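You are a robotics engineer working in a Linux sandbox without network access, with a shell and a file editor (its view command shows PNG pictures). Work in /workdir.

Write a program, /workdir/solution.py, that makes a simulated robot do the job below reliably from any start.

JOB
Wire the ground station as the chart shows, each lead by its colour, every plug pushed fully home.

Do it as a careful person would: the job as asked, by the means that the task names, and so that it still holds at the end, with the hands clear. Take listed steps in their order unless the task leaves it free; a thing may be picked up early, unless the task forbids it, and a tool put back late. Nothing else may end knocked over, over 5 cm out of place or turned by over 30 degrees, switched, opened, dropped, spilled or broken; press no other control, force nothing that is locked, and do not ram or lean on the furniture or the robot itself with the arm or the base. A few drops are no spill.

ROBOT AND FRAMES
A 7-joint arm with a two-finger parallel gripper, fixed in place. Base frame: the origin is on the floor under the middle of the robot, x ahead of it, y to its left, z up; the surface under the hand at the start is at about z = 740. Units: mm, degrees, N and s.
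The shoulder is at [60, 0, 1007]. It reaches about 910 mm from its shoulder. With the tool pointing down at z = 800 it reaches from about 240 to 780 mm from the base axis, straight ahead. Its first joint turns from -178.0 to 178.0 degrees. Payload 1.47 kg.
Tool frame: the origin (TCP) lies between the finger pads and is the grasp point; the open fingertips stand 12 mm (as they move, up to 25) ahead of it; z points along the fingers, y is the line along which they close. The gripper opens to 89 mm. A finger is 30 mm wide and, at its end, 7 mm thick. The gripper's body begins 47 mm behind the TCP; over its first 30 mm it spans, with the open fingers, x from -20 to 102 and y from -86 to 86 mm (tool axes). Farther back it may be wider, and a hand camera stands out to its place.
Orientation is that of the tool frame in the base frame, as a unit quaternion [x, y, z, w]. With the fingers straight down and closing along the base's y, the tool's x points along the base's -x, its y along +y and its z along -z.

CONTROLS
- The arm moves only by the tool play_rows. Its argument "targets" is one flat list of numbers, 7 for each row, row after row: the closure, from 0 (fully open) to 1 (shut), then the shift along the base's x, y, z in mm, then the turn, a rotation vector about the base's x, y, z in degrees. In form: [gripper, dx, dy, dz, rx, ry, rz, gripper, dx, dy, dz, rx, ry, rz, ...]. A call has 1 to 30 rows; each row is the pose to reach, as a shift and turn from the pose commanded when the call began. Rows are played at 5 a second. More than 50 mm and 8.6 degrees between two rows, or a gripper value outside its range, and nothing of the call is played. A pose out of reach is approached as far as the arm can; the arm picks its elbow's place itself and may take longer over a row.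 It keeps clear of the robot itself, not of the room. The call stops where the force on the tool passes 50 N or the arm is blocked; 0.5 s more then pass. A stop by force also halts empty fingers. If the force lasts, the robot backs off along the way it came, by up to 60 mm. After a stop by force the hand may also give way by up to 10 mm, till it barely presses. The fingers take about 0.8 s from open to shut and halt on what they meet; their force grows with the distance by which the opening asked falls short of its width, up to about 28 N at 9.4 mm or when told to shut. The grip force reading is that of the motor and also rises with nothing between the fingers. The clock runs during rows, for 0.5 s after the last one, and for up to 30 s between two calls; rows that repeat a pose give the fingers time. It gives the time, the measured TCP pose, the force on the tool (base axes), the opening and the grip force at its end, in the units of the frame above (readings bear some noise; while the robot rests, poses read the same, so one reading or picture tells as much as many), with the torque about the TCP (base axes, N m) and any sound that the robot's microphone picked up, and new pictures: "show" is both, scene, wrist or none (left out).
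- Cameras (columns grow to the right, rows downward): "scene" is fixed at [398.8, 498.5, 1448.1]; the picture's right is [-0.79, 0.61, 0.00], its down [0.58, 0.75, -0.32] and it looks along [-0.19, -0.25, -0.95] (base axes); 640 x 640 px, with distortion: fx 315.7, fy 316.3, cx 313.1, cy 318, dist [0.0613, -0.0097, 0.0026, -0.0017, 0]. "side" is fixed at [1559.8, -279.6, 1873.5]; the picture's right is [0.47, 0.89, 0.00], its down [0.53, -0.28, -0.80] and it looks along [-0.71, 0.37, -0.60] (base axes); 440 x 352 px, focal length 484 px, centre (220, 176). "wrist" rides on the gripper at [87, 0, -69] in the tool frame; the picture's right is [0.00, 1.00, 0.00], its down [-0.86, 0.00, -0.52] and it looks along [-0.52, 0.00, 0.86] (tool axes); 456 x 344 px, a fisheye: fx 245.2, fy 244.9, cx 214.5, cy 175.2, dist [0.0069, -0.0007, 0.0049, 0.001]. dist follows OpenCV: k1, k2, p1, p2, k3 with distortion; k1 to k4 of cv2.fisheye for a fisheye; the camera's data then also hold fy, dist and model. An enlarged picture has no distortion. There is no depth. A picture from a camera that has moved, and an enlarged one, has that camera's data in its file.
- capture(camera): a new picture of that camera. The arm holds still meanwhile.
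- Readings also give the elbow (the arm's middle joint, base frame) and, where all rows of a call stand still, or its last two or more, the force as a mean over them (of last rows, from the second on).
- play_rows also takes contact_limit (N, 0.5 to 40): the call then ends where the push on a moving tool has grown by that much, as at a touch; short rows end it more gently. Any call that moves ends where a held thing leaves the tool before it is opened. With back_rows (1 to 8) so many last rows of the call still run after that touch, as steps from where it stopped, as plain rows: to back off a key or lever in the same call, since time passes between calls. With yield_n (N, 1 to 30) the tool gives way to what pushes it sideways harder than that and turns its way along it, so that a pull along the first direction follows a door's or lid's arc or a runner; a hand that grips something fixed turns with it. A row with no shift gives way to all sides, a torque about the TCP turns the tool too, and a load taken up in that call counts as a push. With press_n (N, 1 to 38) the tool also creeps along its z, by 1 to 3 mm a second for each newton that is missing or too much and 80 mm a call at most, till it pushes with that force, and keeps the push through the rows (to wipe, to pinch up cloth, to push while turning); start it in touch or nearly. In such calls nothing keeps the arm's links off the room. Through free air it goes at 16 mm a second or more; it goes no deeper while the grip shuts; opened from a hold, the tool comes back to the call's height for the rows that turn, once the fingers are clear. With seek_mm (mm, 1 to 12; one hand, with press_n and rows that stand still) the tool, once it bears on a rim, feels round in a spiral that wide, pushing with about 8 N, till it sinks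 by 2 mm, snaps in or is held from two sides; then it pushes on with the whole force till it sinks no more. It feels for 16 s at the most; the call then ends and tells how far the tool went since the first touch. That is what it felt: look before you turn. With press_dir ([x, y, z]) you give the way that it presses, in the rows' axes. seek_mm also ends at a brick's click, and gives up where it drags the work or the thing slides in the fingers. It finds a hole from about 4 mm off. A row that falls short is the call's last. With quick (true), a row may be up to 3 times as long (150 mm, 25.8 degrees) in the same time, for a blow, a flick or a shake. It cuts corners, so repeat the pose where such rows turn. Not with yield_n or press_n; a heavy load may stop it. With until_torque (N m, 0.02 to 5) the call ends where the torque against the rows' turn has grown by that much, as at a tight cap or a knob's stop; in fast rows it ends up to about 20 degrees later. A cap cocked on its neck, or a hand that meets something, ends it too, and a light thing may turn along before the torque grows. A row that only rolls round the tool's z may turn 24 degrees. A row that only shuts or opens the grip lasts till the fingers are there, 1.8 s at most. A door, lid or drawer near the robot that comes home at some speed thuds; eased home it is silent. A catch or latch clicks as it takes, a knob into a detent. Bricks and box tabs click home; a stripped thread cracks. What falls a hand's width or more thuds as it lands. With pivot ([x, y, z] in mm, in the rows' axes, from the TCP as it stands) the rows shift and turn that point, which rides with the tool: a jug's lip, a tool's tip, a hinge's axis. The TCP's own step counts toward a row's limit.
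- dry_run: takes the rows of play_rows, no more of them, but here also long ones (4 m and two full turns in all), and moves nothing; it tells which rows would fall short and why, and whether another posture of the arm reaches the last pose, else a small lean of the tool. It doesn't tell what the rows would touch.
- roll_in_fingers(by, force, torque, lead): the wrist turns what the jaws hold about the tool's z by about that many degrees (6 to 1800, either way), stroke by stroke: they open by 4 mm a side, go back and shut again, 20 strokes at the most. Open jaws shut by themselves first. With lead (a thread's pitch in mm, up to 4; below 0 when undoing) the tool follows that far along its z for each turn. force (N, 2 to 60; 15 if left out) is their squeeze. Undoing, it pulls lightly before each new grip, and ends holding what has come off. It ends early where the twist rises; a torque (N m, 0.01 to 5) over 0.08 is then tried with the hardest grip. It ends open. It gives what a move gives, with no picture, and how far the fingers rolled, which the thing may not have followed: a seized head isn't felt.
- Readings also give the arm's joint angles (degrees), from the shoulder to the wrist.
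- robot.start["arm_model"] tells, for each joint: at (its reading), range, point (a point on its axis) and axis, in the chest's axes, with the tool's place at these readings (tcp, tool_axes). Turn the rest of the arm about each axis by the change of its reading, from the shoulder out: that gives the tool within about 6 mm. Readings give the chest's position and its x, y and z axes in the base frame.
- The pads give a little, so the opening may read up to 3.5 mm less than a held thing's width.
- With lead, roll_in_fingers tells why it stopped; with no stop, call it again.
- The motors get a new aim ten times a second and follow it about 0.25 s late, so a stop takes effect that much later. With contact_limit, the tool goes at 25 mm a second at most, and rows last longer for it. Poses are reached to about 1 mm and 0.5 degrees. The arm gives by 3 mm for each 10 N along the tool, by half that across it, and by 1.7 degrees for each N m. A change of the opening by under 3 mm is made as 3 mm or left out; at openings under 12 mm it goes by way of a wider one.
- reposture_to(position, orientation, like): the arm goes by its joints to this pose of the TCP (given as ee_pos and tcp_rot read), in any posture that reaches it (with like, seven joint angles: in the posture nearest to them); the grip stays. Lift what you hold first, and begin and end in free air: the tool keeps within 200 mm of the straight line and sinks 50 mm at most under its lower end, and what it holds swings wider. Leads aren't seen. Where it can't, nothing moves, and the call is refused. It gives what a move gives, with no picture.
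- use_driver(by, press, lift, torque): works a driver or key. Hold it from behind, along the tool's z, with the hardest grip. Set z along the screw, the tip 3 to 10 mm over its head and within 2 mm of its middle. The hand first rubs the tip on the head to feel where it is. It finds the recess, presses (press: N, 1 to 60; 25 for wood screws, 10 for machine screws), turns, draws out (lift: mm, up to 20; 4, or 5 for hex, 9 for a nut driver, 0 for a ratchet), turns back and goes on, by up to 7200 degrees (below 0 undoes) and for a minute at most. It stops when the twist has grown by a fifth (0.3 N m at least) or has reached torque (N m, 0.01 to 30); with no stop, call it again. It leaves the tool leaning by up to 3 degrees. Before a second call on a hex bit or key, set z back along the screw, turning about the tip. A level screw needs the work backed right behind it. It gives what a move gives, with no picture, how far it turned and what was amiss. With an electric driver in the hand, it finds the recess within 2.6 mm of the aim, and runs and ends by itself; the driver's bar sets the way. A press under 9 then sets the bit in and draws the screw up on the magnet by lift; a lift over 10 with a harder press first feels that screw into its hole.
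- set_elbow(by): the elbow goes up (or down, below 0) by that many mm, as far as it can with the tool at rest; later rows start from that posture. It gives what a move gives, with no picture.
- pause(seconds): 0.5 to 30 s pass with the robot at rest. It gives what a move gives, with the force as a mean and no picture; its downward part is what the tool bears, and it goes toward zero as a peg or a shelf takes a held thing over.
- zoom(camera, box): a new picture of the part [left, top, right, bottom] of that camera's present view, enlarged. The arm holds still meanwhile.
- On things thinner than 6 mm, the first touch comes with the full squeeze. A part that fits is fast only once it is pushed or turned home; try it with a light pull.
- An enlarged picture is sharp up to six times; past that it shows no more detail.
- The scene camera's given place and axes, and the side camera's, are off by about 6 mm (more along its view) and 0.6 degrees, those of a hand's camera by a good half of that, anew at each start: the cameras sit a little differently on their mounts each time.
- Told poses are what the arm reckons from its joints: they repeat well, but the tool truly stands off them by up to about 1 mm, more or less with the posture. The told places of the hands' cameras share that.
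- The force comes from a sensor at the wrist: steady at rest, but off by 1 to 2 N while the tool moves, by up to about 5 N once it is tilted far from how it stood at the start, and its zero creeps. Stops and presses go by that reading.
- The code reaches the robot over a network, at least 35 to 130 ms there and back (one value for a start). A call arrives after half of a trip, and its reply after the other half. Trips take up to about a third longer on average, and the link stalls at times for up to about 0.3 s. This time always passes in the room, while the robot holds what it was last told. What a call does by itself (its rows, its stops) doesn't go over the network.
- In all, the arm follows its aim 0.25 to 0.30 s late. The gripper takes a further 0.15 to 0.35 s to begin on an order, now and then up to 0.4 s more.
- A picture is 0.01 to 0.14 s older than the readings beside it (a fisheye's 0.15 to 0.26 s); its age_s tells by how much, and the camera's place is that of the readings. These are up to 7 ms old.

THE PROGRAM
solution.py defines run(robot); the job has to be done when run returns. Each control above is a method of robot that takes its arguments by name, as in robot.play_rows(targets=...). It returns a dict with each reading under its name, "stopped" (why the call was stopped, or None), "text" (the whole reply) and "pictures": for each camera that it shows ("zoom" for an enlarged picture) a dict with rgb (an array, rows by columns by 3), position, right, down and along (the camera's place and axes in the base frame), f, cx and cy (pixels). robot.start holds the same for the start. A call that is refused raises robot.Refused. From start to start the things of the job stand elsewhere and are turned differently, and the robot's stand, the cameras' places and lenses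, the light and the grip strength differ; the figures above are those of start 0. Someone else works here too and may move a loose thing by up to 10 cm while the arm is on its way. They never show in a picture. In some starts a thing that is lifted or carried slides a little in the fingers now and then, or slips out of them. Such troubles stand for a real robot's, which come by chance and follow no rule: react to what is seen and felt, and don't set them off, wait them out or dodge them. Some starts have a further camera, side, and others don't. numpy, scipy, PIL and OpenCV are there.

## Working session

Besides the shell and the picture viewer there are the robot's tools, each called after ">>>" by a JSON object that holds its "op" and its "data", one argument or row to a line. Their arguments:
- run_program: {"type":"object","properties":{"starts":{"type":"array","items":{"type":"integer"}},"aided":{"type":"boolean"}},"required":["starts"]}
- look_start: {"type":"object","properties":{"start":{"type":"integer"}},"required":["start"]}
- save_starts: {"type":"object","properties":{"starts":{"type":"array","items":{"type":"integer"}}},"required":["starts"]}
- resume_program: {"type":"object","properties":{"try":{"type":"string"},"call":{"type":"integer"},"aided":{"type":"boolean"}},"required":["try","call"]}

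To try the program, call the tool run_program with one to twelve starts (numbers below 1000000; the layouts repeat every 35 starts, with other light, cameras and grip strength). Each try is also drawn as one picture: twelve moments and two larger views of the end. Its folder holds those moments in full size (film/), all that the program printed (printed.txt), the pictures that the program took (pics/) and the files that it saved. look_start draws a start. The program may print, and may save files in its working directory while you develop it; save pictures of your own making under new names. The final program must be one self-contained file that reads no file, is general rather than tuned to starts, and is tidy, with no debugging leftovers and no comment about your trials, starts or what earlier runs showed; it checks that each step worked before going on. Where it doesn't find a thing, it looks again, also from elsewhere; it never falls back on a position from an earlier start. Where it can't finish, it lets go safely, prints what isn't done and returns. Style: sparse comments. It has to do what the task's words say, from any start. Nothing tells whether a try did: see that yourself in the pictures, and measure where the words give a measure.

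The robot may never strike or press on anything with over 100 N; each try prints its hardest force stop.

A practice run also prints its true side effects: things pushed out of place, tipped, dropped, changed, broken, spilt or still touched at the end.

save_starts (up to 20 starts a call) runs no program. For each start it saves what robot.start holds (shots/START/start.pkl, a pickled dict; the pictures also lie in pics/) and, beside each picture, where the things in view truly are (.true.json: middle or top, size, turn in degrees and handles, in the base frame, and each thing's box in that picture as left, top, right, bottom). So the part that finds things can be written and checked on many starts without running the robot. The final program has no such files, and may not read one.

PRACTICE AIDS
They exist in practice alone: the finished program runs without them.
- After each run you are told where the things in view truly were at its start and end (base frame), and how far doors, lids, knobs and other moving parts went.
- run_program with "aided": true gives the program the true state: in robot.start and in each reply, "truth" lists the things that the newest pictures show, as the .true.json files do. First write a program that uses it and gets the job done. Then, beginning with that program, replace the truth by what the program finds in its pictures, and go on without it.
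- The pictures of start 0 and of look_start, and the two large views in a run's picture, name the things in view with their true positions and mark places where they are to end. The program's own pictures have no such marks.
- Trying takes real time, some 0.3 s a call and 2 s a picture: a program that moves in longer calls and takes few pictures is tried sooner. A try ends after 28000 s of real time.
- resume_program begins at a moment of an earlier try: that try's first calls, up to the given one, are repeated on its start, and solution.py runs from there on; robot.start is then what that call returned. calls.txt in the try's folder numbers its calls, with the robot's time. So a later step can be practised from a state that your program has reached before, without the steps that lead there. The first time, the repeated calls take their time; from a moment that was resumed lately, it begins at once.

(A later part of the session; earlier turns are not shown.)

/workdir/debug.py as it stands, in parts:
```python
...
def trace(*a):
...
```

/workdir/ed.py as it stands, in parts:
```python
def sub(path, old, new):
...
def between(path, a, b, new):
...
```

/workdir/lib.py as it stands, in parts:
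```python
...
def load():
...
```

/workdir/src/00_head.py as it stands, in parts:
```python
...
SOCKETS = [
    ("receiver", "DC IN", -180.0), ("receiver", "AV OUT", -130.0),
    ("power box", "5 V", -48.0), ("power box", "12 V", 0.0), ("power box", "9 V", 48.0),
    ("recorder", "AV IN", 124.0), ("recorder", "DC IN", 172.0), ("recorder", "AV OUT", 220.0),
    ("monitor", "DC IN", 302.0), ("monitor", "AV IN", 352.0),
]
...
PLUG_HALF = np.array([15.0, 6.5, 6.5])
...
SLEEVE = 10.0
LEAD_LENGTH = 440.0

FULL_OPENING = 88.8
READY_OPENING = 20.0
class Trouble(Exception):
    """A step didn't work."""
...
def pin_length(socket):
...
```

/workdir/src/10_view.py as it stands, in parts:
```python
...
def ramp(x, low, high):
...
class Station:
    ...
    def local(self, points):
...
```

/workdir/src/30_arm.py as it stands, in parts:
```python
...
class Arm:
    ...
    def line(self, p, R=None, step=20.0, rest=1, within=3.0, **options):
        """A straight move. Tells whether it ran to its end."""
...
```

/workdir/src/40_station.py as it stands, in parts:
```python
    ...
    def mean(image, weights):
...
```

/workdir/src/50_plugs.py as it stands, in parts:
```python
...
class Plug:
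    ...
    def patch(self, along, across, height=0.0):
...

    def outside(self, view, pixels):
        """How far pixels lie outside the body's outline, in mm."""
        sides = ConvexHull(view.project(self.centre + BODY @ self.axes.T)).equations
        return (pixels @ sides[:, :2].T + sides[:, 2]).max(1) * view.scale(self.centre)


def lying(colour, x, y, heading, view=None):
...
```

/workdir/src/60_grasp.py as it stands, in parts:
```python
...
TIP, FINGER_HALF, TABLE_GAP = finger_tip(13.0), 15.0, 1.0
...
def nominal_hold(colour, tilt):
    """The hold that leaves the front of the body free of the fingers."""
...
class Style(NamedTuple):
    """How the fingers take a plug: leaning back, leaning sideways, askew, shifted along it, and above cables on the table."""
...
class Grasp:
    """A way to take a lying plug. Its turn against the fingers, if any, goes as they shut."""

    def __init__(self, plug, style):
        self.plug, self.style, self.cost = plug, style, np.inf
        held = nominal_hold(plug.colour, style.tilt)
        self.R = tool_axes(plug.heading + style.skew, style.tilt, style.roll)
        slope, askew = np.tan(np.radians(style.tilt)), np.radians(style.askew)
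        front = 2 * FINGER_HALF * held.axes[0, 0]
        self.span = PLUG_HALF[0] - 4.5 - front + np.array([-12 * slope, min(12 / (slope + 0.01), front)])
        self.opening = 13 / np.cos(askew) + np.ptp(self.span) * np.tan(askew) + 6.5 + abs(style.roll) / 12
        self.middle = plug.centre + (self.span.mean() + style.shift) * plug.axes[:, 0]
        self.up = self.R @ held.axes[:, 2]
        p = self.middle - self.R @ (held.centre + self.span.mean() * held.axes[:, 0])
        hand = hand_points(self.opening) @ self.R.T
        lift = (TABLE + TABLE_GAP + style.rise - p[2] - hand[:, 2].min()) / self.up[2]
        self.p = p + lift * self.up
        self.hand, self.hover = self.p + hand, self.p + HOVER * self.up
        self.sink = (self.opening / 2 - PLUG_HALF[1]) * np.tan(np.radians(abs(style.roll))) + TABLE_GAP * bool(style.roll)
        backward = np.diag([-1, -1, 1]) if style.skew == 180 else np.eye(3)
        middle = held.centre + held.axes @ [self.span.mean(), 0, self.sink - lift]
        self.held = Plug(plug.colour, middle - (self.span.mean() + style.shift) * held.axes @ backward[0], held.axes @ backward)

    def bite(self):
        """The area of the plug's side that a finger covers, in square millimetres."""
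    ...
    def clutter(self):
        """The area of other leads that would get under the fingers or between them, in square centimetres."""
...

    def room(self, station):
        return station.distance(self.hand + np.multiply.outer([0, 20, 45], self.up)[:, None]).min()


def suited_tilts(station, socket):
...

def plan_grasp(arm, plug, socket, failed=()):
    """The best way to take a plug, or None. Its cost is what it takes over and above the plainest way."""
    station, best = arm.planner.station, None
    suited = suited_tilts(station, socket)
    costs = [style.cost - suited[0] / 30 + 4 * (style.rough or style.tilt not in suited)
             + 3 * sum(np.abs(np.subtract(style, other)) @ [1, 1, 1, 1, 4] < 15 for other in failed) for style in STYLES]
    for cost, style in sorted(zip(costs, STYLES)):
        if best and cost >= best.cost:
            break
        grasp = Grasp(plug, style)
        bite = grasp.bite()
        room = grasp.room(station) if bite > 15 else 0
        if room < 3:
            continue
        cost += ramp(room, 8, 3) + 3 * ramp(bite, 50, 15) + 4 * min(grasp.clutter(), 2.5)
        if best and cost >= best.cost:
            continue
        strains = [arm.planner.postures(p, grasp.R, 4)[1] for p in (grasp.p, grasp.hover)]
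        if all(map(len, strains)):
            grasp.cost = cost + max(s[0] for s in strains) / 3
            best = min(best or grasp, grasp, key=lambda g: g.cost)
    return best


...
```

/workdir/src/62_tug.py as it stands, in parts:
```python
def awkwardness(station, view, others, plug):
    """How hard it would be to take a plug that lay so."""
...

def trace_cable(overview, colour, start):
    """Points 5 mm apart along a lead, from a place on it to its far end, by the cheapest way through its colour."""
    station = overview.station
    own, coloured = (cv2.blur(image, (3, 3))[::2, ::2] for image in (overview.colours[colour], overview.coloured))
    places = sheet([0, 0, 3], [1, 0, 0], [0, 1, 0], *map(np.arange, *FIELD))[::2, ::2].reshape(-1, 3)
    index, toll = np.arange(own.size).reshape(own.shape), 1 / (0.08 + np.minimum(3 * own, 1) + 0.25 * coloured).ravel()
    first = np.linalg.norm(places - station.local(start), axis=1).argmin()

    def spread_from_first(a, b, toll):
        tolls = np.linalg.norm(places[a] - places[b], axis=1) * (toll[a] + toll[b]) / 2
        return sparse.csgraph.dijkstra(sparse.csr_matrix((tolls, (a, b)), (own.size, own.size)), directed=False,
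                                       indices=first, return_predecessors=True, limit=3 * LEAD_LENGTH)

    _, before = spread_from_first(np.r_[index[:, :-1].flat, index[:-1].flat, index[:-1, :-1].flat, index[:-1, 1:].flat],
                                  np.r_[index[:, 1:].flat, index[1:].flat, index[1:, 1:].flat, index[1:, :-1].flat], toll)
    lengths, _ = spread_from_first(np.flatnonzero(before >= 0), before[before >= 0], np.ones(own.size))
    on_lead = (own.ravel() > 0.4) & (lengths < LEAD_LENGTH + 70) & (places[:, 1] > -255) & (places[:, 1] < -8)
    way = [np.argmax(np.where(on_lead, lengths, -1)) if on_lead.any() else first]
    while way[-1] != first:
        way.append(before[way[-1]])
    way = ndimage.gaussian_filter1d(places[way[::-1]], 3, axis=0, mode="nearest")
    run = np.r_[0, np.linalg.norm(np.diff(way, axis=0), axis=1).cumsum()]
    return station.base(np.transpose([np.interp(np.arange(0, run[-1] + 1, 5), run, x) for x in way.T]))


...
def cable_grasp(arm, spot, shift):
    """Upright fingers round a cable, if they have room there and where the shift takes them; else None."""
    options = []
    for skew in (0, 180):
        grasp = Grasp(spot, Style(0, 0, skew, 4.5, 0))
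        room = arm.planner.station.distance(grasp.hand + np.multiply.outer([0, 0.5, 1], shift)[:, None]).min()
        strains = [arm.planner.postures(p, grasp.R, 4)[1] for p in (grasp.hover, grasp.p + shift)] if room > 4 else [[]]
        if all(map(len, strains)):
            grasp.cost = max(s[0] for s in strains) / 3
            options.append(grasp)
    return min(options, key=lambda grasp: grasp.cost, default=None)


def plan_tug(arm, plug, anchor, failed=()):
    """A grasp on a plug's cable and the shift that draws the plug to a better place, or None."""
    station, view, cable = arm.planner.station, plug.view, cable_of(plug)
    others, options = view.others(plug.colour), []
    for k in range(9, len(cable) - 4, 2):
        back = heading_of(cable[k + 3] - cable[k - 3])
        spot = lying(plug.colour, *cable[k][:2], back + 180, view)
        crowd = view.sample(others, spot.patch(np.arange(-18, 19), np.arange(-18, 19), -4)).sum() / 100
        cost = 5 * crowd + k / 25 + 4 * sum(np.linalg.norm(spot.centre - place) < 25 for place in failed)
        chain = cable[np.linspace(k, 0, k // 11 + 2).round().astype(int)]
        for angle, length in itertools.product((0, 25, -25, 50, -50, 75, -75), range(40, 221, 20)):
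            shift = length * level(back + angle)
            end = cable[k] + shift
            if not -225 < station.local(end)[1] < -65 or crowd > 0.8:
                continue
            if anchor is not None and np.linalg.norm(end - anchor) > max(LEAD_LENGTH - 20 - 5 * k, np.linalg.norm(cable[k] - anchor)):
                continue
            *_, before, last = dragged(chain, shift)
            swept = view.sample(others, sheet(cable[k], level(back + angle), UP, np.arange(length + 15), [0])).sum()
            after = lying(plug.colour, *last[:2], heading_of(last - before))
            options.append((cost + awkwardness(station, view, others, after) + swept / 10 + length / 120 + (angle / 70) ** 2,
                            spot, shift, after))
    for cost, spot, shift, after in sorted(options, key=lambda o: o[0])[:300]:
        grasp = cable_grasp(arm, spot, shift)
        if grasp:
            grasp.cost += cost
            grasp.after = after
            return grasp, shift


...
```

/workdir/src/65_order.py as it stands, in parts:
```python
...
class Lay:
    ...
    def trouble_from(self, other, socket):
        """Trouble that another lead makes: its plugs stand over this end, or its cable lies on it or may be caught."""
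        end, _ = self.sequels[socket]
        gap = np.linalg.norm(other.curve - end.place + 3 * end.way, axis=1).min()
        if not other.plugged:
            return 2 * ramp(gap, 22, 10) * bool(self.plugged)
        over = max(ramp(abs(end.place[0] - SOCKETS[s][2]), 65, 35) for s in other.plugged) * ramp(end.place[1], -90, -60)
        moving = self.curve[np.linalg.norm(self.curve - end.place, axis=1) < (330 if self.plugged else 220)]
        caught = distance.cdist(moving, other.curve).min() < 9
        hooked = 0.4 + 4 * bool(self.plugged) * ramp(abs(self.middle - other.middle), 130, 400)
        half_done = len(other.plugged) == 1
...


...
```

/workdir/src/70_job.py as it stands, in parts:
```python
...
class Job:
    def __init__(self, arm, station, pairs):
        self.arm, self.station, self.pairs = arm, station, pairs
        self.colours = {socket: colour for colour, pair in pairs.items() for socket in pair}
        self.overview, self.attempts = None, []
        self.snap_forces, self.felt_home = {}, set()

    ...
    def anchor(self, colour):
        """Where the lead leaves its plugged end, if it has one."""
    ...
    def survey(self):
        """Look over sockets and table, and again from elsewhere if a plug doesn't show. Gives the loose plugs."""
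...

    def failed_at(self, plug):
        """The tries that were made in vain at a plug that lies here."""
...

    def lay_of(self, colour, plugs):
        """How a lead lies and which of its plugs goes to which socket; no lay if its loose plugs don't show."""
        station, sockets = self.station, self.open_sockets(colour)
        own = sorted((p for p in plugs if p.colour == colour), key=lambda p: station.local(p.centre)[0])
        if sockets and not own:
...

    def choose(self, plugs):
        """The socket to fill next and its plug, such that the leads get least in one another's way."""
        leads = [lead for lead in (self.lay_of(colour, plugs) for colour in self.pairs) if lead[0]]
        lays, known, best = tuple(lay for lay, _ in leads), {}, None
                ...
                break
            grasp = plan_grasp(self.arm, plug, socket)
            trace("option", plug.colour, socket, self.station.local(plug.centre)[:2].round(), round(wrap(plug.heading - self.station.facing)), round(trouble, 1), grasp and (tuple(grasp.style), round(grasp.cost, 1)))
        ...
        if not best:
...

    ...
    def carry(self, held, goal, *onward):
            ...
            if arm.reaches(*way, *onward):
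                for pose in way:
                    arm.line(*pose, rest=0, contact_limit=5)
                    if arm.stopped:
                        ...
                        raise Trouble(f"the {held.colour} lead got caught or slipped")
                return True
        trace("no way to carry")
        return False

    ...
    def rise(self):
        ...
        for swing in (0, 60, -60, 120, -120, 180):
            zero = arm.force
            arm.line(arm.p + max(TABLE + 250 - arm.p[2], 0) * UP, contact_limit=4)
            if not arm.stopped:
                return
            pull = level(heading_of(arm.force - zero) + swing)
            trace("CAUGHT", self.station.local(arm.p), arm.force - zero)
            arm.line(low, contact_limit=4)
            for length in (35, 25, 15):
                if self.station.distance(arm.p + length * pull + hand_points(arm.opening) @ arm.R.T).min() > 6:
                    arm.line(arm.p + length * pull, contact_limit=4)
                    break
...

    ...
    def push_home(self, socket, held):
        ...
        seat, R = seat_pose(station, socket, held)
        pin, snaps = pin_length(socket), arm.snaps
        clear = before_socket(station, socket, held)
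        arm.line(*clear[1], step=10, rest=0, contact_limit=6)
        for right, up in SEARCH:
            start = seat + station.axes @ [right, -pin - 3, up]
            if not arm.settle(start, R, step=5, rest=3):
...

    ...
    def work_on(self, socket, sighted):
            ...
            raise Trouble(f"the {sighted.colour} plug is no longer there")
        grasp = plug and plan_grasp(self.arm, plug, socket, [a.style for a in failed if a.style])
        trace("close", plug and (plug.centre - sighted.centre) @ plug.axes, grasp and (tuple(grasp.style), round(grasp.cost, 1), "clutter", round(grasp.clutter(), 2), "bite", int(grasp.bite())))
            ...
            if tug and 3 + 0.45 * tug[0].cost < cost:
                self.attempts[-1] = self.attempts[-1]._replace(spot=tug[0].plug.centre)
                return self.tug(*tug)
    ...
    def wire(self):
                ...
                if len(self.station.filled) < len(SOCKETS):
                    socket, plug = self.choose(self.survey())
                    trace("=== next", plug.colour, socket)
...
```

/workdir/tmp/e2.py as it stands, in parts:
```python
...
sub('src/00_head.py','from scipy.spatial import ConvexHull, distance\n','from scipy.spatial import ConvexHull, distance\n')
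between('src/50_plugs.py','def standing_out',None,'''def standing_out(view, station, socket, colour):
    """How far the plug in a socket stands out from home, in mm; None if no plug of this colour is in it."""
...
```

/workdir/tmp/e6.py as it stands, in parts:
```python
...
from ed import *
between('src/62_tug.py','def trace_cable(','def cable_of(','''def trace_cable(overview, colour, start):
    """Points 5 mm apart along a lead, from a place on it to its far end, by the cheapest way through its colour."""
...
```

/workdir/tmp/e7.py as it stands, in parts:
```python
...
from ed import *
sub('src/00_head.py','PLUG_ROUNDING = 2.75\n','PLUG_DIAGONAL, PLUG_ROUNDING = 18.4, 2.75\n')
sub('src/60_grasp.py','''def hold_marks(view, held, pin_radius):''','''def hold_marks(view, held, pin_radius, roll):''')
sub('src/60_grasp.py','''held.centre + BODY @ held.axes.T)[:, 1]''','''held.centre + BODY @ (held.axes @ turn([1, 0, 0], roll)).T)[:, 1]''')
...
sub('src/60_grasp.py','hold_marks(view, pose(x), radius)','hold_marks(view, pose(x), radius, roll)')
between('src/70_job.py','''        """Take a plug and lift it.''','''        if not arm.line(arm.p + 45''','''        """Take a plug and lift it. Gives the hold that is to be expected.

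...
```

View /workdir/tmp/m.png

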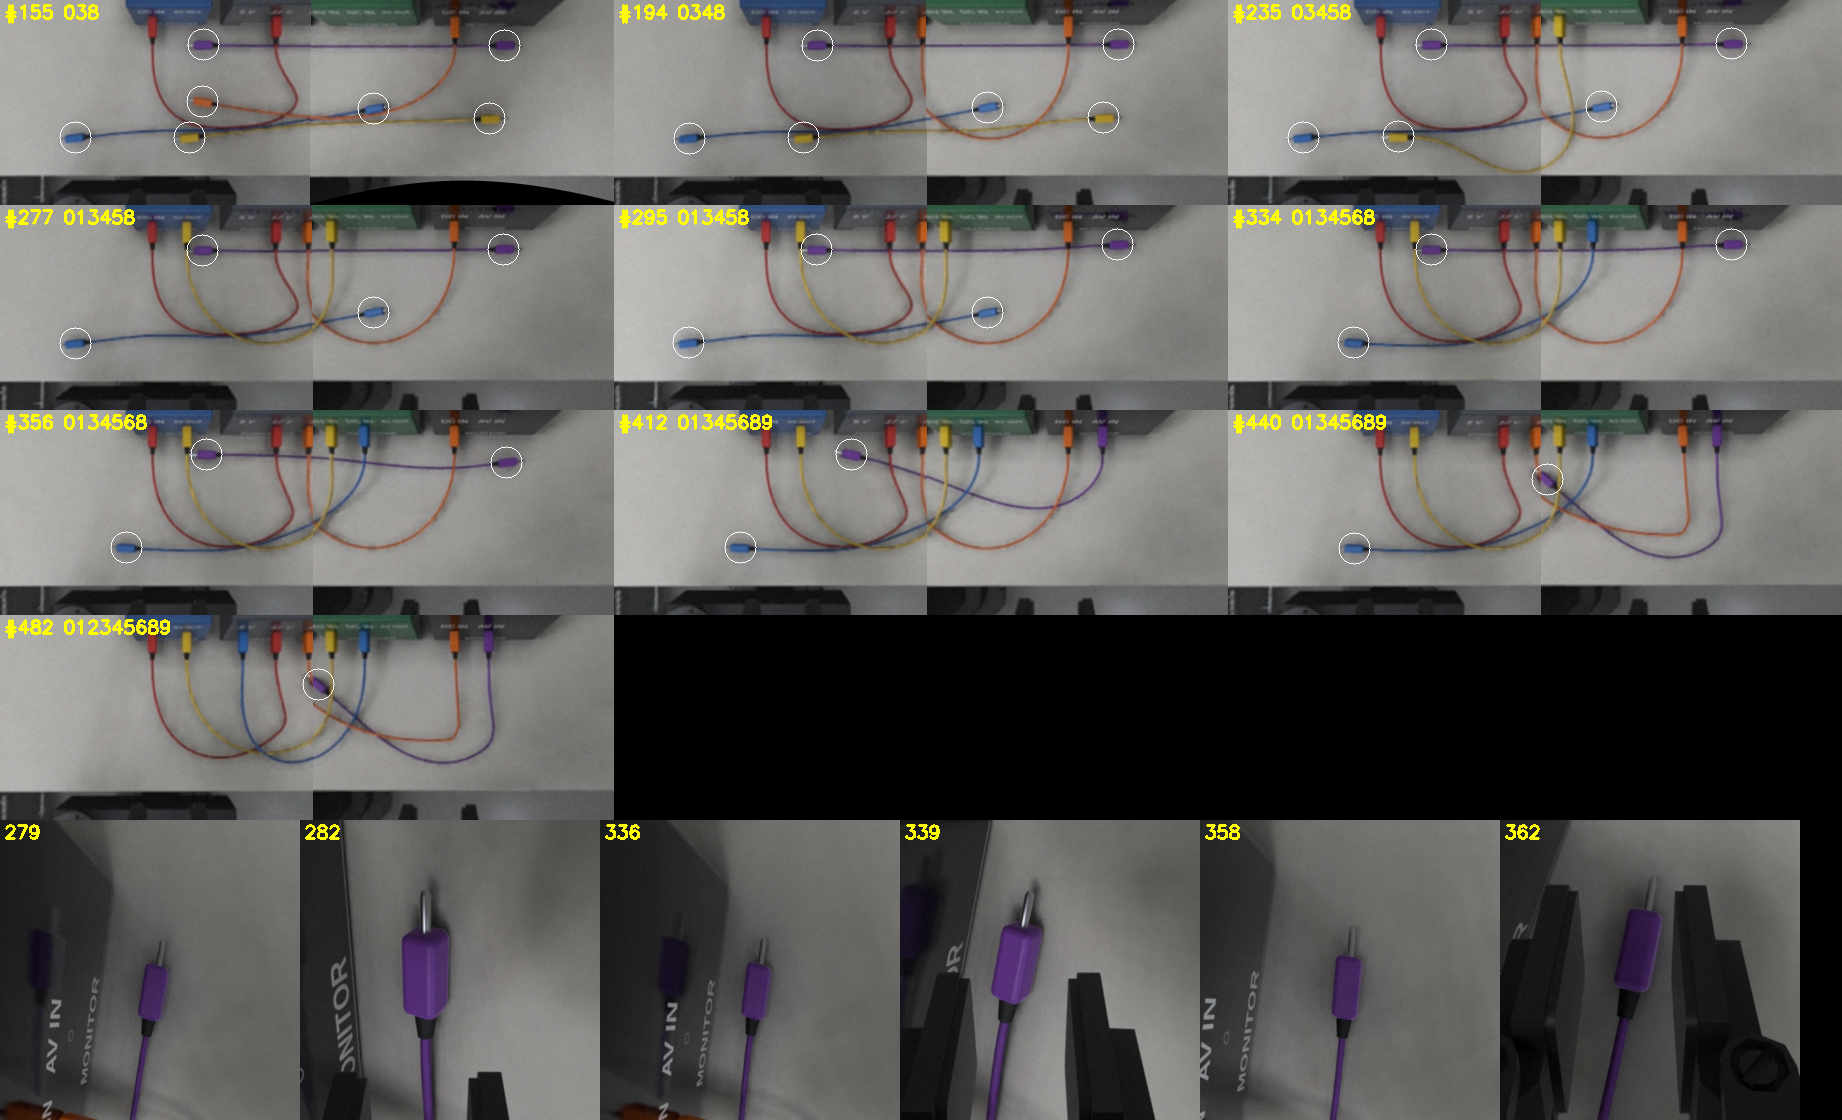

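```bash
cd /workdir && cp -r src tmp/src_016 && cat > tmp/e8.py <<'E'
import sys; sys.path.insert(0,'/workdir')
from ed import *
G='src/60_grasp.py'; T='src/62_tug.py'; J='src/70_job.py'; O='src/65_order.py'
sub(G,'def __init__(self, plug, style):','def __init__(self, plug, style, width=2 * PLUG_HALF[1]):')
sub(G,'self.opening = 13 / np.cos(askew)','self.opening = width / np.cos(askew)')
sub(G,'''    def room(self, station):''','''    def strikes(self, points):
        """Whether any of the points would get under the fingers or between them."""
        x, y, z = ((points - self.p - np.multiply.outer([0, 6], self.up)[:, None]) @ self.R).T
        return ((np.abs(x) < FINGER_HALF + 1) & (np.abs(y) < self.opening / 2 + 7.5) & (z < TIP)).any()

    def room(self, station):''')
sub(G,'''def plan_grasp(arm, plug, socket, failed=()):''','''def plan_grasp(arm, plug, socket, neighbours, failed=()):''')
sub(G,'''    suited = suited_tilts(station, socket)
    costs''','''    suited = suited_tilts(station, socket)
    tops = np.reshape([point for other in neighbours for point in other.top()], (-1, 3))
    costs''')
sub(G,'4 * min(grasp.clutter(), 2.5)','4 * min(grasp.clutter(), 2.5) + 7 * grasp.strikes(tops)')
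sub('src/50_plugs.py','''    def outside(self''','''    def top(self):
        """Points on the upper side of its body, pin and sleeve."""
        return [*self.patch(np.arange(-14, 15, 7), (-5.5, 5.5), 6.5).reshape(-1, 3), *self.patch((-23, -19, 19, 24), [0], 2.5)[0]]

    def outside(self''')
sub(T,'Grasp(spot, Style(0, 0, skew, 4.5, 0))','Grasp(spot, Style(0, 0, skew, 4.5, 0), width=6.5)')
sub(T,'spot.patch(np.arange(-18, 19), np.arange(-18, 19), -4)','spot.patch(np.arange(-18, 19), np.arange(-15, 16), -4)')
sub(T,'''def trace_cable(''','''def snared(station, pairs, plug):
    """Whether a plug's way leads over a finished lead so far off that the two, once linked, would be drawn taut."""
    own, x = np.mean([SOCKETS[s][2] for s in pairs[plug.colour]]), station.local(plug.centre)[0]
    loops = [[SOCKETS[s][2] for s in pair] for pair in pairs.values() if station.filled.issuperset(pair)]
    return any(min(x, own) - 25 < leg < max(x, own) + 25 for loop in loops if abs(own - np.mean(loop)) > TAUT for leg in loop)


def trace_cable(''')
sub('src/00_head.py','LEAD_LENGTH = 440.0\n','LEAD_LENGTH = 440.0\nTAUT = 0.75 * LEAD_LENGTH\n')
sub(T,'def plan_tug(arm, plug, anchor, failed=()):','def plan_tug(arm, plug, anchor, pairs, failed=()):')
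sub(T,'''            options.append((cost + awkwardness(station, view, others, after) + swept / 10 + length / 120 + (angle / 70) ** 2,
                            spot, shift, after))''','''            prospect = awkwardness(station, view, others, after) + 10 * snared(station, pairs, after)
            options.append((cost + prospect + swept / 10 + length / 120 + (angle / 70) ** 2, spot, shift, after))''')
sub(J,'''        self.overview, self.attempts = None, []''','''        self.overview, self.plugs, self.attempts = None, [], []''')
sub(J,'''    def failed_at(self, plug):''','''    def neighbours(self, plug):
        return [other for other in self.plugs if other is not plug and np.linalg.norm(other.centre - plug.centre) < 90]

    def failed_at(self, plug):''')
sub(J,'''    def choose(self, plugs):''','''    def choose(self):''')
sub(J,'self.lay_of(colour, plugs) for colour in self.pairs)','self.lay_of(colour) for colour in self.pairs)')
sub(J,'def lay_of(self, colour, plugs):','def lay_of(self, colour):')
sub(J,'own = sorted((p for p in plugs if','own = sorted((p for p in self.plugs if')
sub(J,'plan_grasp(self.arm, plug, socket)','plan_grasp(self.arm, plug, socket, self.neighbours(plug))')
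sub(J,'''                    socket, plug = self.choose(self.survey())''','''                    self.plugs = self.survey()
                    socket, plug = self.choose()''')
between(J,'''        grasp = plug and plan_grasp(''','''                self.attempts[-1] = self.attempts[-1]._replace(spot''','''        styles, spots = [a.style for a in failed if a.style], [a.spot for a in failed if a.spot is not None]
        grasp = plug and plan_grasp(self.arm, plug, socket, self.neighbours(sighted), styles)
        trace("close", plug and (plug.centre - sighted.centre) @ plug.axes, grasp and (tuple(grasp.style), round(grasp.cost, 1), "clutter", round(grasp.clutter(), 2), "bite", int(grasp.bite())))
        cost = grasp.cost + 2 * len(styles) + 8 * snared(self.station, self.pairs, plug) if grasp else np.inf
        if cost > 4.5:
            tug = plan_tug(self.arm, sighted, self.anchor(sighted.colour), self.pairs, spots)
            trace("tug plan", tug and (round(tug[0].cost, 1), self.station.local(tug[0].plug.centre)[:2], (tug[1] @ self.station.axes)[:2], self.station.local(tug[0].after.centre)[:2]))
            if tug and 3 + 0.45 * tug[0].cost + 0.7 * len(spots) < cost:
''')
between(J,'''                for pose in way:
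                    arm.line(*pose, rest=0, contact_limit=5)''','''                return True
        trace("no way to carry")''','''                zero = arm.force
                for pose in way:
                    arm.line(*pose, rest=0, contact_limit=5)
                    if arm.stopped and arm.opening > PLUG_HALF[1] and np.linalg.norm(arm.force - zero) < 4:
                        trace("carry goes on", arm.force - zero)
                        arm.line(*pose, rest=0, contact_limit=5)
                    if arm.stopped:
                        trace("carry stopped", arm.stopped, arm.force)
                        raise Trouble(f"the {held.colour} lead got caught or slipped")
''')
sub(J,'''        pin, snaps = pin_length(socket), arm.snaps
        clear''','''        pin, snaps, droop = pin_length(socket), arm.snaps, 1.5 * held.axes[2, 0] ** 2
        clear''')
sub(J,'[right, -pin - 3, up]','[right, -pin - 3, up + droop]')
sub(O,'''        hooked = 0.4 + 4 * bool(self.plugged) * ramp(abs(self.middle - other.middle), 130, 400)''','''        apart = abs(self.middle - other.middle)
        hooked = 0.4 + bool(self.plugged) * (4 * ramp(apart, 130, 400) + 3 * (apart > TAUT))''')
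E
python3 tmp/e8.py && ./build.sh debug.py && python3 - <<'E'
import sys; sys.path.insert(0,'/workdir')
from lib import *
G=load(); globals().update({k:v for k,v in G.items() if not k.startswith('__')})
for t in (10,28,47): print(t, nominal_hold('',t).axes[2,0]**2*1.5)
p=lying('red',0,0,0); 
for dy in (14,18,22,24,26):
  for dx in (0,25,45):
    print(dx,dy,[bool(Grasp(p,Style(t,0,0,0,0)).strikes(np.array(lying('b',-dx,dy,0).top()))) for t in (10,47)],end='; ')
print(Grasp(p,Style(10,0,0,0,0)).strikes(np.reshape([],(-1,3))))
E
```

```text
1818 solution.py
10 0.04523053441056871
28 0.3306053223969399
47 0.8023173553080939
0 14 [True, True]; 25 14 [True, True]; 45 14 [True, False]; 0 18 [True, True]; 25 18 [True, True]; 45 18 [False, False]; 0 22 [True, True]; 25 22 [True, True]; 45 22 [False, False]; 0 24 [False, False]; 25 24 [False, False]; 45 24 [False, False]; 0 26 [False, False]; 25 26 [False, False]; 45 26 [False, False]; False
```

>>> {"op": "run_program", "data": {
  "starts": [17,19,20,21,23,24,26,28]
}}

```text
start 17: the program ran to its end; ended at 877 s after 530 calls; force stops 0; side effects: none; picture: runs/018_start17/film.png
truly, at the start (base frame, mm): red lead middle [250.0, 333.0, 743.0]; red plug middle [7.0, 331.0, 746.0], turned 91.0 degrees; red plug middle [493.0, 336.0, 746.0], turned -89.0 degrees; yellow lead middle [356.0, 424.0, 744.0]; yellow plug middle [119.0, 368.0, 746.0], turned 95.0 degrees; yellow plug middle [590.0, 495.0, 746.0], turned -74.0 degrees; blue lead middle [220.0, 409.0, 744.0]; blue plug middle [-21.0, 412.0, 746.0], turned 99.0 degrees; blue plug middle [461.0, 394.0, 746.0], turned -90.0 degrees; orange lead middle [381.0, 439.0, 745.0]; orange plug middle [140.0, 443.0, 746.0], turned 97.0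 degrees; orange plug middle [623.0, 437.0, 746.0], turned -88.0 degrees; purple lead middle [194.0, 427.0, 743.0]; purple plug middle [-43.0, 378.0, 746.0], turned 90.0 degrees; purple plug middle [428.0, 499.0, 746.0], turned -74.0 degrees
truly, at the end (base frame, mm): red lead middle [157.0, 419.0, 757.0]; red plug middle [30.0, 524.0, 780.0], turned 0.0 degrees; red plug middle [210.0, 525.0, 780.0], turned 1.0 degrees; yellow lead middle [246.0, 441.0, 755.0]; yellow plug middle [80.0, 527.0, 780.0], turned 0.0 degrees; yellow plug middle [334.0, 527.0, 780.0], turned 0.0 degrees; blue lead middle [266.0, 407.0, 757.0]; blue plug middle [162.0, 525.0, 780.0], turned 0.0 degrees; blue plug middle [382.0, 525.0, 780.0], turned -1.0 degrees; orange lead middle [373.0, 418.0, 756.0]; orange plug middle [258.0, 525.0, 780.0], turned 0.0 degrees; orange plug middle [512.0, 525.0, 780.0], turned 0.0 degrees; purple lead middle [450.0, 424.0, 758.0]; purple plug middle [430.0, 527.0, 780.0], turned 0.0 degrees; purple plug middle [562.0, 527.0, 780.0], turned 0.0 degrees
All leads are plugged in as the chart shows.

start 19: the program ran to its end; ended at 888 s after 513 calls; force stops 0; side effects: none; picture: runs/018_start19/film.png
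truly, at the start (base frame, mm): red lead middle [239.0, -217.0, 743.0]; red plug middle [235.0, 26.0, 746.0], turned 1.0 degrees; red plug middle [243.0, -460.0, 746.0], turned -179.0 degrees; yellow lead middle [266.0, -335.0, 743.0]; yellow plug middle [257.0, -90.0, 746.0], turned 3.0 degrees; yellow plug middle [266.0, -580.0, 746.0], turned 179.0 degrees; blue lead middle [275.0, -92.0, 743.0]; blue plug middle [244.0, 149.0, 746.0], turned 7.0 degrees; blue plug middle [306.0, -333.0, 746.0], turned -173.0 degrees; orange lead middle [374.0, -289.0, 743.0]; orange plug middle [406.0, -48.0, 746.0], turned -7.0 degrees; orange plug middle [342.0, -530.0, 746.0], turned 172.0 degrees; purple lead middle [351.0, -86.0, 743.0]; purple plug middle [318.0, 157.0, 746.0], turned 8.0 degrees; purple plug middle [384.0, -329.0, 747.0], turned -172.0 degrees
truly, at the end (base frame, mm): red lead middle [303.0, -73.0, 758.0]; red plug middle [424.0, 20.0, 780.0], turned -90.0 degrees; red plug middle [425.0, -160.0, 780.0], turned -90.0 degrees; yellow lead middle [317.0, -170.0, 756.0]; yellow plug middle [427.0, -30.0, 780.0], turned -90.0 degrees; yellow plug middle [427.0, -284.0, 780.0], turned -90.0 degrees; blue lead middle [307.0, -223.0, 759.0]; blue plug middle [425.0, -112.0, 780.0], turned -90.0 degrees; blue plug middle [424.0, -332.0, 780.0], turned -90.0 degrees; orange lead middle [325.0, -314.0, 759.0]; orange plug middle [425.0, -208.0, 780.0], turned -91.0 degrees; orange plug middle [424.0, -462.0, 780.0], turned -90.0 degrees; purple lead middle [301.0, -434.0, 758.0]; purple plug middle [427.0, -380.0, 780.0], turned -90.0 degrees; purple plug middle [426.0, -512.0, 780.0], turned -90.0 degrees
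All leads are plugged in as the chart shows.

start 20: the program ran to its end; ended at 936 s after 581 calls; force stops 0; side effects: none; picture: runs/018_start20/film.png
truly, at the start (base frame, mm): red lead middle [314.0, 292.0, 743.0]; red plug middle [72.0, 306.0, 746.0], turned 87.0 degrees; red plug middle [557.0, 278.0, 746.0], turned -93.0 degrees; yellow lead middle [487.0, 343.0, 743.0]; yellow plug middle [242.0, 333.0, 746.0], turned 92.0 degrees; yellow plug middle [732.0, 353.0, 746.0], turned -88.0 degrees; blue lead middle [302.0, 361.0, 743.0]; blue plug middle [60.0, 356.0, 746.0], turned 91.0 degrees; blue plug middle [545.0, 366.0, 746.0], turned -89.0 degrees; orange lead middle [425.0, 428.0, 743.0]; orange plug middle [188.0, 443.0, 746.0], turned 100.0 degrees; orange plug middle [662.0, 404.0, 746.0], turned -81.0 degrees; purple lead middle [339.0, 409.0, 744.0]; purple plug middle [96.0, 394.0, 746.0], turned 95.0 degrees; purple plug middle [582.0, 437.0, 746.0], turned -87.0 degrees
truly, at the end (base frame, mm): red lead middle [196.0, 361.0, 758.0]; red plug middle [80.0, 475.0, 780.0], turned 0.0 degrees; red plug middle [260.0, 475.0, 780.0], turned 0.0 degrees; yellow lead middle [265.0, 366.0, 756.0]; yellow plug middle [130.0, 477.0, 780.0], turned 0.0 degrees; yellow plug middle [384.0, 477.0, 780.0], turned 0.0 degrees; blue lead middle [352.0, 369.0, 757.0]; blue plug middle [212.0, 474.0, 780.0], turned 0.0 degrees; blue plug middle [432.0, 475.0, 780.0], turned 1.0 degrees; orange lead middle [402.0, 375.0, 762.0]; orange plug middle [308.0, 475.0, 780.0], turned -1.0 degrees; orange plug middle [562.0, 475.0, 780.0], turned 0.0 degrees; purple lead middle [522.0, 356.0, 759.0]; purple plug middle [480.0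, 477.0, 780.0], turned 0.0 degrees; purple plug middle [612.0, 477.0, 780.0], turned 0.0 degrees
All leads are plugged in as the chart shows.

start 21: the program ran to its end; ended at 896 s after 553 calls; force stops 0; side effects: none; picture: runs/018_start21/film.png
truly, at the start (base frame, mm): red lead middle [79.0, 333.0, 743.0]; red plug middle [-163.0, 352.0, 746.0], turned 84.0 degrees; red plug middle [320.0, 345.0, 746.0], turned -78.0 degrees; yellow lead middle [341.0, 303.0, 743.0]; yellow plug middle [98.0, 273.0, 746.0], turned 97.0 degrees; yellow plug middle [584.0, 333.0, 746.0], turned -83.0 degrees; blue lead middle [121.0, 430.0, 743.0]; blue plug middle [-122.0, 426.0, 746.0], turned 91.0 degrees; blue plug middle [364.0, 434.0, 746.0], turned -89.0 degrees; orange lead middle [231.0, 445.0, 743.0]; orange plug middle [-12.0, 444.0, 746.0], turned 90.0 degrees; orange plug middle [473.0, 446.0, 746.0], turned -90.0 degrees; purple lead middle [246.0, 395.0, 743.0]; purple plug middle [1.0, 394.0, 746.0], turned 90.0 degrees; purple plug middle [491.0, 396.0, 746.0], turned -90.0 degrees
truly, at the end (base frame, mm): red lead middle [68.0, 353.0, 758.0]; red plug middle [-20.0, 475.0, 780.0], turned 0.0 degrees; red plug middle [160.0, 475.0, 780.0], turned 1.0 degrees; yellow lead middle [157.0, 362.0, 759.0]; yellow plug middle [30.0, 477.0, 780.0], turned 0.0 degrees; yellow plug middle [284.0, 477.0, 780.0], turned 0.0 degrees; blue lead middle [242.0, 367.0, 754.0]; blue plug middle [112.0, 474.0, 779.0], turned 0.0 degrees; blue plug middle [332.0, 475.0, 780.0], turned 1.0 degrees; orange lead middle [317.0, 366.0, 757.0]; orange plug middle [208.0, 475.0, 780.0], turned 0.0 degrees; orange plug middle [462.0, 475.0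, 780.0], turned 0.0 degrees; purple lead middle [410.0, 362.0, 758.0]; purple plug middle [380.0, 476.0, 780.0], turned 0.0 degrees; purple plug middle [512.0, 476.0, 780.0], turned 0.0 degrees
All leads are plugged in as the chart shows.

start 23: the program ran to its end; ended at 790 s after 497 calls; force stops 0; side effects: none; picture: runs/018_start23/film.png
truly, at the start (base frame, mm): red lead middle [163.0, 367.0, 743.0]; red plug middle [-76.0, 407.0, 746.0], turned 88.0 degrees; red plug middle [401.0, 324.0, 746.0], turned -100.0 degrees; yellow lead middle [318.0, 342.0, 744.0]; yellow plug middle [74.0, 323.0, 746.0], turned 95.0 degrees; yellow plug middle [562.0, 339.0, 746.0], turned -95.0 degrees; blue lead middle [141.0, 381.0, 743.0]; blue plug middle [-100.0, 354.0, 746.0], turned 93.0 degrees; blue plug middle [382.0, 389.0, 747.0], turned -97.0 degrees; orange lead middle [236.0, 380.0, 744.0]; orange plug middle [-3.0, 346.0, 746.0], turned 89.0 degrees; orange plug middle [474.0, 425.0, 746.0], turned -82.0 degrees; purple lead middle [220.0, 429.0, 743.0]; purple plug middle [-20.0, 383.0, 746.0], turned 106.0 degrees; purple plug middle [462.0, 459.0, 746.0], turned -81.0 degrees
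truly, at the end (base frame, mm): red lead middle [129.0, 405.0, 758.0]; red plug middle [30.0, 525.0, 780.0], turned 0.0 degrees; red plug middle [210.0, 525.0, 780.0], turned 0.0 degrees; yellow lead middle [206.0, 412.0, 759.0]; yellow plug middle [80.0, 527.0, 780.0], turned 0.0 degrees; yellow plug middle [334.0, 527.0, 780.0], turned 0.0 degrees; blue lead middle [263.0, 408.0, 758.0]; blue plug middle [162.0, 525.0, 780.0], turned 0.0 degrees; blue plug middle [382.0, 525.0, 780.0], turned 0.0 degrees; orange lead middle [379.0, 413.0, 757.0]; orange plug middle [258.0, 525.0, 780.0], turned 0.0 degrees; orange plug middle [512.0, 525.0, 780.0], turned 0.0 degrees; purple lead middle [486.0, 401.0, 758.0]; purple plug middle [430.0, 527.0, 780.0], turned 0.0 degrees; purple plug middle [562.0, 527.0, 780.0], turned 0.0 degrees
All leads are plugged in as the chart shows.

start 24: the program ran to its end; ended at 997 s after 593 calls; force stops 0; side effects: none; picture: runs/018_start24/film.png
truly, at the start (base frame, mm): red lead middle [293.0, -236.0, 744.0]; red plug middle [321.0, 3.0, 746.0], turned 0.0 degrees; red plug middle [237.0, -472.0, 746.0], turned 169.0 degrees; yellow lead middle [258.0, -393.0, 743.0]; yellow plug middle [267.0, -148.0, 748.0], turned -1.0 degrees; yellow plug middle [247.0, -638.0, 746.0], turned 178.0 degrees; blue lead middle [290.0, -269.0, 744.0]; blue plug middle [253.0, -32.0, 746.0], turned 2.0 degrees; blue plug middle [304.0, -507.0, 746.0], turned 173.0 degrees; orange lead middle [353.0, -466.0, 743.0]; orange plug middle [348.0, -224.0, 746.0], turned 1.0 degrees; orange plug middle [358.0, -709.0, 746.0], turned -179.0 degrees; purple lead middle [374.0, -308.0, 743.0]; purple plug middle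 [350.0, -64.0, 746.0], turned 6.0 degrees; purple plug middle [397.0, -552.0, 746.0], turned -175.0 degrees
truly, at the end (base frame, mm): red lead middle [305.0, -176.0, 757.0]; red plug middle [425.0, -80.0, 780.0], turned -90.0 degrees; red plug middle [425.0, -260.0, 780.0], turned -90.0 degrees; yellow lead middle [317.0, -274.0, 760.0]; yellow plug middle [427.0, -130.0, 780.0], turned -90.0 degrees; yellow plug middle [427.0, -384.0, 780.0], turned -90.0 degrees; blue lead middle [308.0, -313.0, 758.0]; blue plug middle [425.0, -212.0, 780.0], turned -90.0 degrees; blue plug middle [425.0, -432.0, 780.0], turned -90.0 degrees; orange lead middle [315.0, -442.0, 758.0]; orange plug middle [424.0, -308.0, 780.0], turned -90.0 degrees; orange plug middle [424.0, -562.0, 780.0], turned -90.0 degrees; purple lead middle [340.0, -488.0, 760.0]; purple plug middle [427.0, -480.0, 780.0], turned -90.0 degrees; purple plug middle [427.0, -612.0, 780.0], turned -90.0 degrees
All leads are plugged in as the chart shows.

start 26: the program ran to its end; ended at 818 s after 503 calls; force stops 0; side effects: none; picture: runs/018_start26/film.png
truly, at the start (base frame, mm): red lead middle [258.0, -232.0, 743.0]; red plug middle [289.0, 8.0, 746.0], turned -8.0 degrees; red plug middle [240.0, -474.0, 746.0], turned 174.0 degrees; yellow lead middle [279.0, -408.0, 743.0]; yellow plug middle [279.0, -163.0, 746.0], turned 0.0 degrees; yellow plug middle [280.0, -653.0, 746.0], turned -180.0 degrees; blue lead middle [337.0, -223.0, 743.0]; blue plug middle [359.0, 19.0, 746.0], turned -5.0 degrees; blue plug middle [314.0, -464.0, 746.0], turned 175.0 degrees; orange lead middle [370.0, -472.0, 743.0]; orange plug middle [384.0, -231.0, 746.0], turned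 -12.0 degrees; orange plug middle [388.0, -713.0, 746.0], turned -174.0 degrees; purple lead middle [397.0, -223.0, 743.0]; purple plug middle [405.0, 22.0, 746.0], turned -2.0 degrees; purple plug middle [390.0, -468.0, 746.0], turned 178.0 degrees
truly, at the end (base frame, mm): red lead middle [303.0, -170.0, 759.0]; red plug middle [425.0, -80.0, 780.0], turned -90.0 degrees; red plug middle [425.0, -260.0, 780.0], turned -90.0 degrees; yellow lead middle [317.0, -273.0, 757.0]; yellow plug middle [427.0, -130.0, 780.0], turned -90.0 degrees; yellow plug middle [427.0, -384.0, 780.0], turned -90.0 degrees; blue lead middle [307.0, -321.0, 758.0]; blue plug middle [425.0, -212.0, 780.0], turned -90.0 degrees; blue plug middle [425.0, -432.0, 780.0], turned -90.0 degrees; orange lead middle [316.0, -445.0, 756.0]; orange plug middle [425.0, -308.0, 780.0], turned -90.0 degrees; orange plug middle [424.0, -562.0, 780.0], turned -89.0 degrees; purple lead middle [333.0, -494.0, 759.0]; purple plug middle [427.0, -480.0, 780.0], turned -91.0 degrees; purple plug middle [427.0, -612.0, 780.0], turned -90.0 degrees
All leads are plugged in as the chart shows.

start 28: the program ran to its end; ended at 1261 s after 957 calls; force stops 1, the hardest at 50 N; side effects: none; picture: runs/018_start28/film.png
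truly, at the start (base frame, mm): red lead middle [136.0, 324.0, 743.0]; red plug middle [-107.0, 320.0, 746.0], turned 92.0 degrees; red plug middle [378.0, 316.0, 746.0], turned -95.0 degrees; yellow lead middle [263.0, 342.0, 743.0]; yellow plug middle [19.0, 357.0, 746.0], turned 87.0 degrees; yellow plug middle [508.0, 327.0, 746.0], turned -94.0 degrees; blue lead middle [163.0, 389.0, 743.0]; blue plug middle [-80.0, 394.0, 746.0], turned 89.0 degrees; blue plug middle [406.0, 385.0, 746.0], turned -91.0 degrees; orange lead middle [320.0, 466.0, 743.0]; orange plug middle [79.0, 500.0, 746.0], turned 82.0 degrees; orange plug middle [560.0, 432.0, 746.0], turned -98.0 degrees; purple lead middle [130.0, 512.0, 743.0]; purple plug middle [-114.0, 533.0, 746.0], turned 85.0 degrees; purple plug middle [374.0, 491.0, 746.0], turned -95.0 degrees
truly, at the end (base frame, mm): red lead middle [68.0, 403.0, 759.0]; red plug middle [-20.0, 525.0, 780.0], turned 0.0 degrees; red plug middle [160.0, 525.0, 780.0], turned 0.0 degrees; yellow lead middle [159.0, 413.0, 758.0]; yellow plug middle [30.0, 527.0, 780.0], turned 0.0 degrees; yellow plug middle [284.0, 527.0, 780.0], turned 0.0 degrees; blue lead middle [223.0, 407.0, 758.0]; blue plug middle [112.0, 525.0, 780.0], turned 0.0 degrees; blue plug middle [332.0, 525.0, 780.0], turned 0.0 degrees; orange lead middle [347.0, 416.0, 759.0]; orange plug middle [208.0, 525.0, 780.0], turned 0.0 degrees; orange plug middle [462.0, 525.0, 781.0], turned 1.0 degrees; purple lead middle [403.0, 413.0, 760.0]; purple plug middle [380.0, 527.0, 780.0], turned 0.0 degrees; purple plug middle [512.0, 527.0, 780.0], turned 0.0 degrees
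All leads are plugged in as the chart shows.
```

```bash
cd /workdir && python3 rs.py runs/018_* | cut -c1-210; grep -n -B25 -A8 "passe\|50 N\|blocked" runs/018_start28/trace.txt | cut -c1-200 | head -70
```

```text
== runs/018_start17 13
#158 purple 7 (10,0,0,0,4) c3.6/0.58 t9.38 !something is in way of finge
#175 purple 7 (0,0,180,12,4) c6.3/0.16 tug(6,([100,-110.]),([159,16]),([83,-110])) t0.86 o3.2 TUG! CAUGHT [ 158.6 -100.7   76.3] [-1.
#287 red 3 (10,0,0,0,0) c0.0/0.0 tug(0,([163,-199]),([-35.,19]),([175.,-193])) t0.66 o2.8 TUG
#432 orange 4 (10,0,0,0,0) c0.0/0.0 t0.78 o13.2 x IN
#481 blue 2 (10,0,0,0,0) c0.0/0.0 t0.58 o12.8 IN real 1194 s, cpu 53 s, sim 877 s
== runs/018_start19 12
#29 orange 8 (47,0,0,0,0) c0.2/0.0 t-0.12 o12.8 !orange lead got caught or sl
#313 red 3 (10,0,0,0,4) c2.5/0.28 tug(4,([170,-214.]),([-145.,67]),([146.,-189])) t0.46 o3.3 TUG
#465 blue 2 (10,0,0,0,0) c0.3/0.0 t0.08 o12.8 IN real 1102 s, cpu 57 s, sim 888 s
== runs/018_start20 14
#66 yellow 5 (37,8,12,0,0) c4.7/0.74 tug(1,([227,-144]),([-69,-39]),([200,-165.])) t-0.04 o2.9 TUG
#255 orange 4 (19,8,180,0,0) c4.8/0.0 tug(11,([227,-79]),([37,-12]),([-32.,-40])) t0.8 o13.7 laid[-70,-95,6]
#365 red 3 (10,0,0,0,0) c0.0/0.0 tug(3,([157,-203]),([-39,2]),([165,-202])) t0.06 o2.9 TUG
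#469 orange 8 (0,0,0,12,0) c3.1/0.0 t-0.19 o12.8 laid[301,-95,6]
#496 orange 8 (47,0,0,0,0) c0.2/0.0 t-0.42 o13.2 IN reseat 8 -1.04 [-11.8 -31.2   5.7] real 1168 s, cpu 57 s, sim 936 s
== runs/018_start21 13
#28 blue 6 (10,0,0,0,4) c3.7/0.34 t7.08 !something is in way of finge
#126 orange 8 (47,8,24,0,0) c2.9/0.0 t-0.73 o13.7 x laid[,274,-125,6]
#311 purple 7 (10,0,0,0,0) c2.8/0.7 t4.18 o13.2 laid[,-53,-105,6]
#507 red 3 (10,0,0,0,4) c2.5/0.3 t2.58 o12.7 IN real 1206 s, cpu 53 s, sim 896 s
== runs/018_start23 12
#317 red 3 (10,0,0,0,0) c0.0/0.0 tug(3,([150,-205]),([2,140.]),([157,-113])) t0.36 o2.8 TUG
#342 red 3 (10,0,0,0,0) c0.0/0.0 tug(1,([146.,-72]),([-41,-43]),([147.,-94])) t0.46 o3.2 TUG
#450 blue 2 (10,0,0,0,0) c0.2/0.0 t0.28 o13.2 IN real 1108 s, cpu 50 s, sim 790 s
== runs/018_start24 14
#27 yellow 1 (10,0,0,0,4) c2.4/0.26 t0.18 o14.0 !fingers didn't shut on what 
#49 yellow 1 (19,0,-12,0,4) c4.0/0.36 tug(2,([-11,-172]),([88,-47]),([-14,-186])) t0.56 o3.2 TUG
#203 purple 7 (0,0,-12,12,0) c4.6/0.0 tug(6,([220.,-112.]),([120.,-0.]),([54,-90])) t0.55 o13.2 no way to no way to laid[,-19,-195,6]
#357 red 3 (10,0,0,0,0) c0.0/0.0 tug(0,([156,-186]),([-38,11]),([163,-188])) t0.76 o2.8 TUG
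#510 blue 2 (19,0,0,0,0) c0.6/0.0 t0.48 o12.8 IN reseat 5 0.88 [-21.3   6.1   8.1]  real 1282 s, cpu 59 s, sim 997 s
== runs/018_start26 12
#153 purple 7 (19,-14,-12,12,0) c6.5/0.0 tug(9,([164,-100]),([116,-29]),([61,-70.])) t-0.01 o14.4 laid[,-30,-145,6]
#301 red 3 (10,0,0,0,0) c0.0/0.0 tug(0,([153,-194.]),([-40.,1]),([160,-194])) t0.36 o2.8 TUG
#454 blue 2 (10,0,0,0,0) c0.0/0.0 t0.18 o12.8 IN real 1017 s, cpu 49 s, sim 818 s
== runs/018_start28 19
#113 red 0 (28,0,0,0,0) c0.2/0.0 hover pos !force on tool passed its lim
#129 red 0 (47,0,0,0,0) c0.7/0.0 hover pos t0.08 o12.7 no way to laid[-267,-195,6]
#202 purple 7 (47,-20,0,0,0) c11.3/0.7 tug(3,([127,-96]),([205,-78]),([157,-107])) !cable can't be taken there
#256 purple 7 (47,-20,0,0,0) c11.2/0.68 tug(8,([173,-108]),([213,-54]),([159.,-99])) t0.36 o3.2 TUG
#281 purple 7 (47,0,12,0,0) c8.3/1.63 tug(1,([242,-121.]),([52.,-85]),([239,-136])) t0.26 o3.2 TUG
#474 red 3 !no place to look from
#519 red 3 !red plug is no longer there
#536 red 3 !no place to look from
#579 red 3 nograsp tug(3,([-102,-260.]),([147,163]),([15,-128])) t-4.14 o0.0 !fingers didn't shut on what 
#646 red 3 (10,0,0,0,0) c0.1/0.0 t0.18 o13.2 IN reseat 9 -0.19 [ -9.5 -27.    7.5] reseat 4 0.12 [ -3.3 -25.3  10.7]  real 1368 s, cpu 126 s, sim 1260 s
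133-   #100 156s rows [123.3 -22.4  62.1] [2.7, -0.11, -6.39] 12.7 [ 52  26  14 115  -4  31 -22]  
134-   #101 157s rows [123.4 -22.5  62. ] [0.97, -1.96, -3.29] 12.7 [ 52  26  15 115  -4  31 -22]  
135-   #102 158s rows [123.4 -22.6  61.9] [-0.11, -2.59, -0.52] 12.7 [ 51  26  15 115  -4  30 -22]  
136-   #103 160s rows [123.1 -21.4  62.3] [-0.16, -0.3, 0.02] 22.0 [ 52  26  15 115  -4  30 -22]  
137-   #104 161s rows [122.6 -29.8  86. ] [-0.4, 0.4, 0.5] 22.0 [ 50  22  16 117  -3  33 -23]  
138-   #105 169s rows [122.8 -29.5 250.5] [0.2, 0.4, 0.1] 22.0 [ 48  10  19 105   1  57 -25]  
139-   #106 171s rp [ 289.5 -185.   270.5] [ 30   2   8 110  13  59 -58] dq 3  
140-   #107 pic
141-   #108 pic
142-   #109 pic
143-   #110 175s rp [-149.5 -185.1  270.2] [120 -37 -17 145 -17  57  22] dq 4  
144-   #111 pic
145-   #112 pic
146-   #113 pic
147-. survey #113 [1, 5] 8
148-. option purple 9 [210. -47.] -100 26.6 ((10, -8, 180, 0, 0), 3.5)
149-. option red 0 [-267. -219.] 95 27.6 ((28, 0, 0, 0, 0), 0.3)
150-. === next red 0
151-   #114 179s rp [-193.8 -218.5  156.6] [140 -29 -39 152 -10  49 -69] dq 3  
152-   #115 pic
153-. close [-0.4  0.9  0. ] ((28, 0, 0, 0, 0), 0.2, 'clutter', 0.0, 'bite', 83)
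154-   #116 182s rp [-58.4 -23.  281.3] [107 -14 -28 140 -71   4   4] dq 4  
155-   #117 184s rp [-251.9 -219.2   94.9] [ 104   16  -15  131 -132  -46   49] dq 1  
156-. hover posture won't do 0 [11.2 23.4 24.4]
157-   #118 186s rp [-440.9  129.3  417.7] [ 95  41   9  72 -74 -42  87] dq 65  
158:   #119 189s rp [-275.    79.2  131.1] [ 48  47  52 117 -52  -6   6] dq 50 the force on the tool passed its limit at 50 N (the readings are from after the stop); the commanded pose is now the meas
159:. TROUBLE the force on the tool passed its limit at 50 N (the readings are from after the stop); the commanded pose is now the measured one
160-   #120 194s rows [-274.5   80.1  250.4] [0.7, 0.3, 0.4] 22.0 [ 32  45  75 116 -45  10   3]  
161-   #121 197s rp [-153.7   30.6  307.7] [ 10  46  94 144  11 -37 -59] dq 4  
162-   #122 200s rp [-150.  -185.   270.3] [  16   37  116  120  134  -72 -124] dq 2  
163-   #123 pic
164-   #124 pic
165-   #125 pic
166-   #126 206s rp [ 290.  -185.   270.4] [ 12  44  55  61 154 -78 147] dq 2  
167-   #127 pic
```

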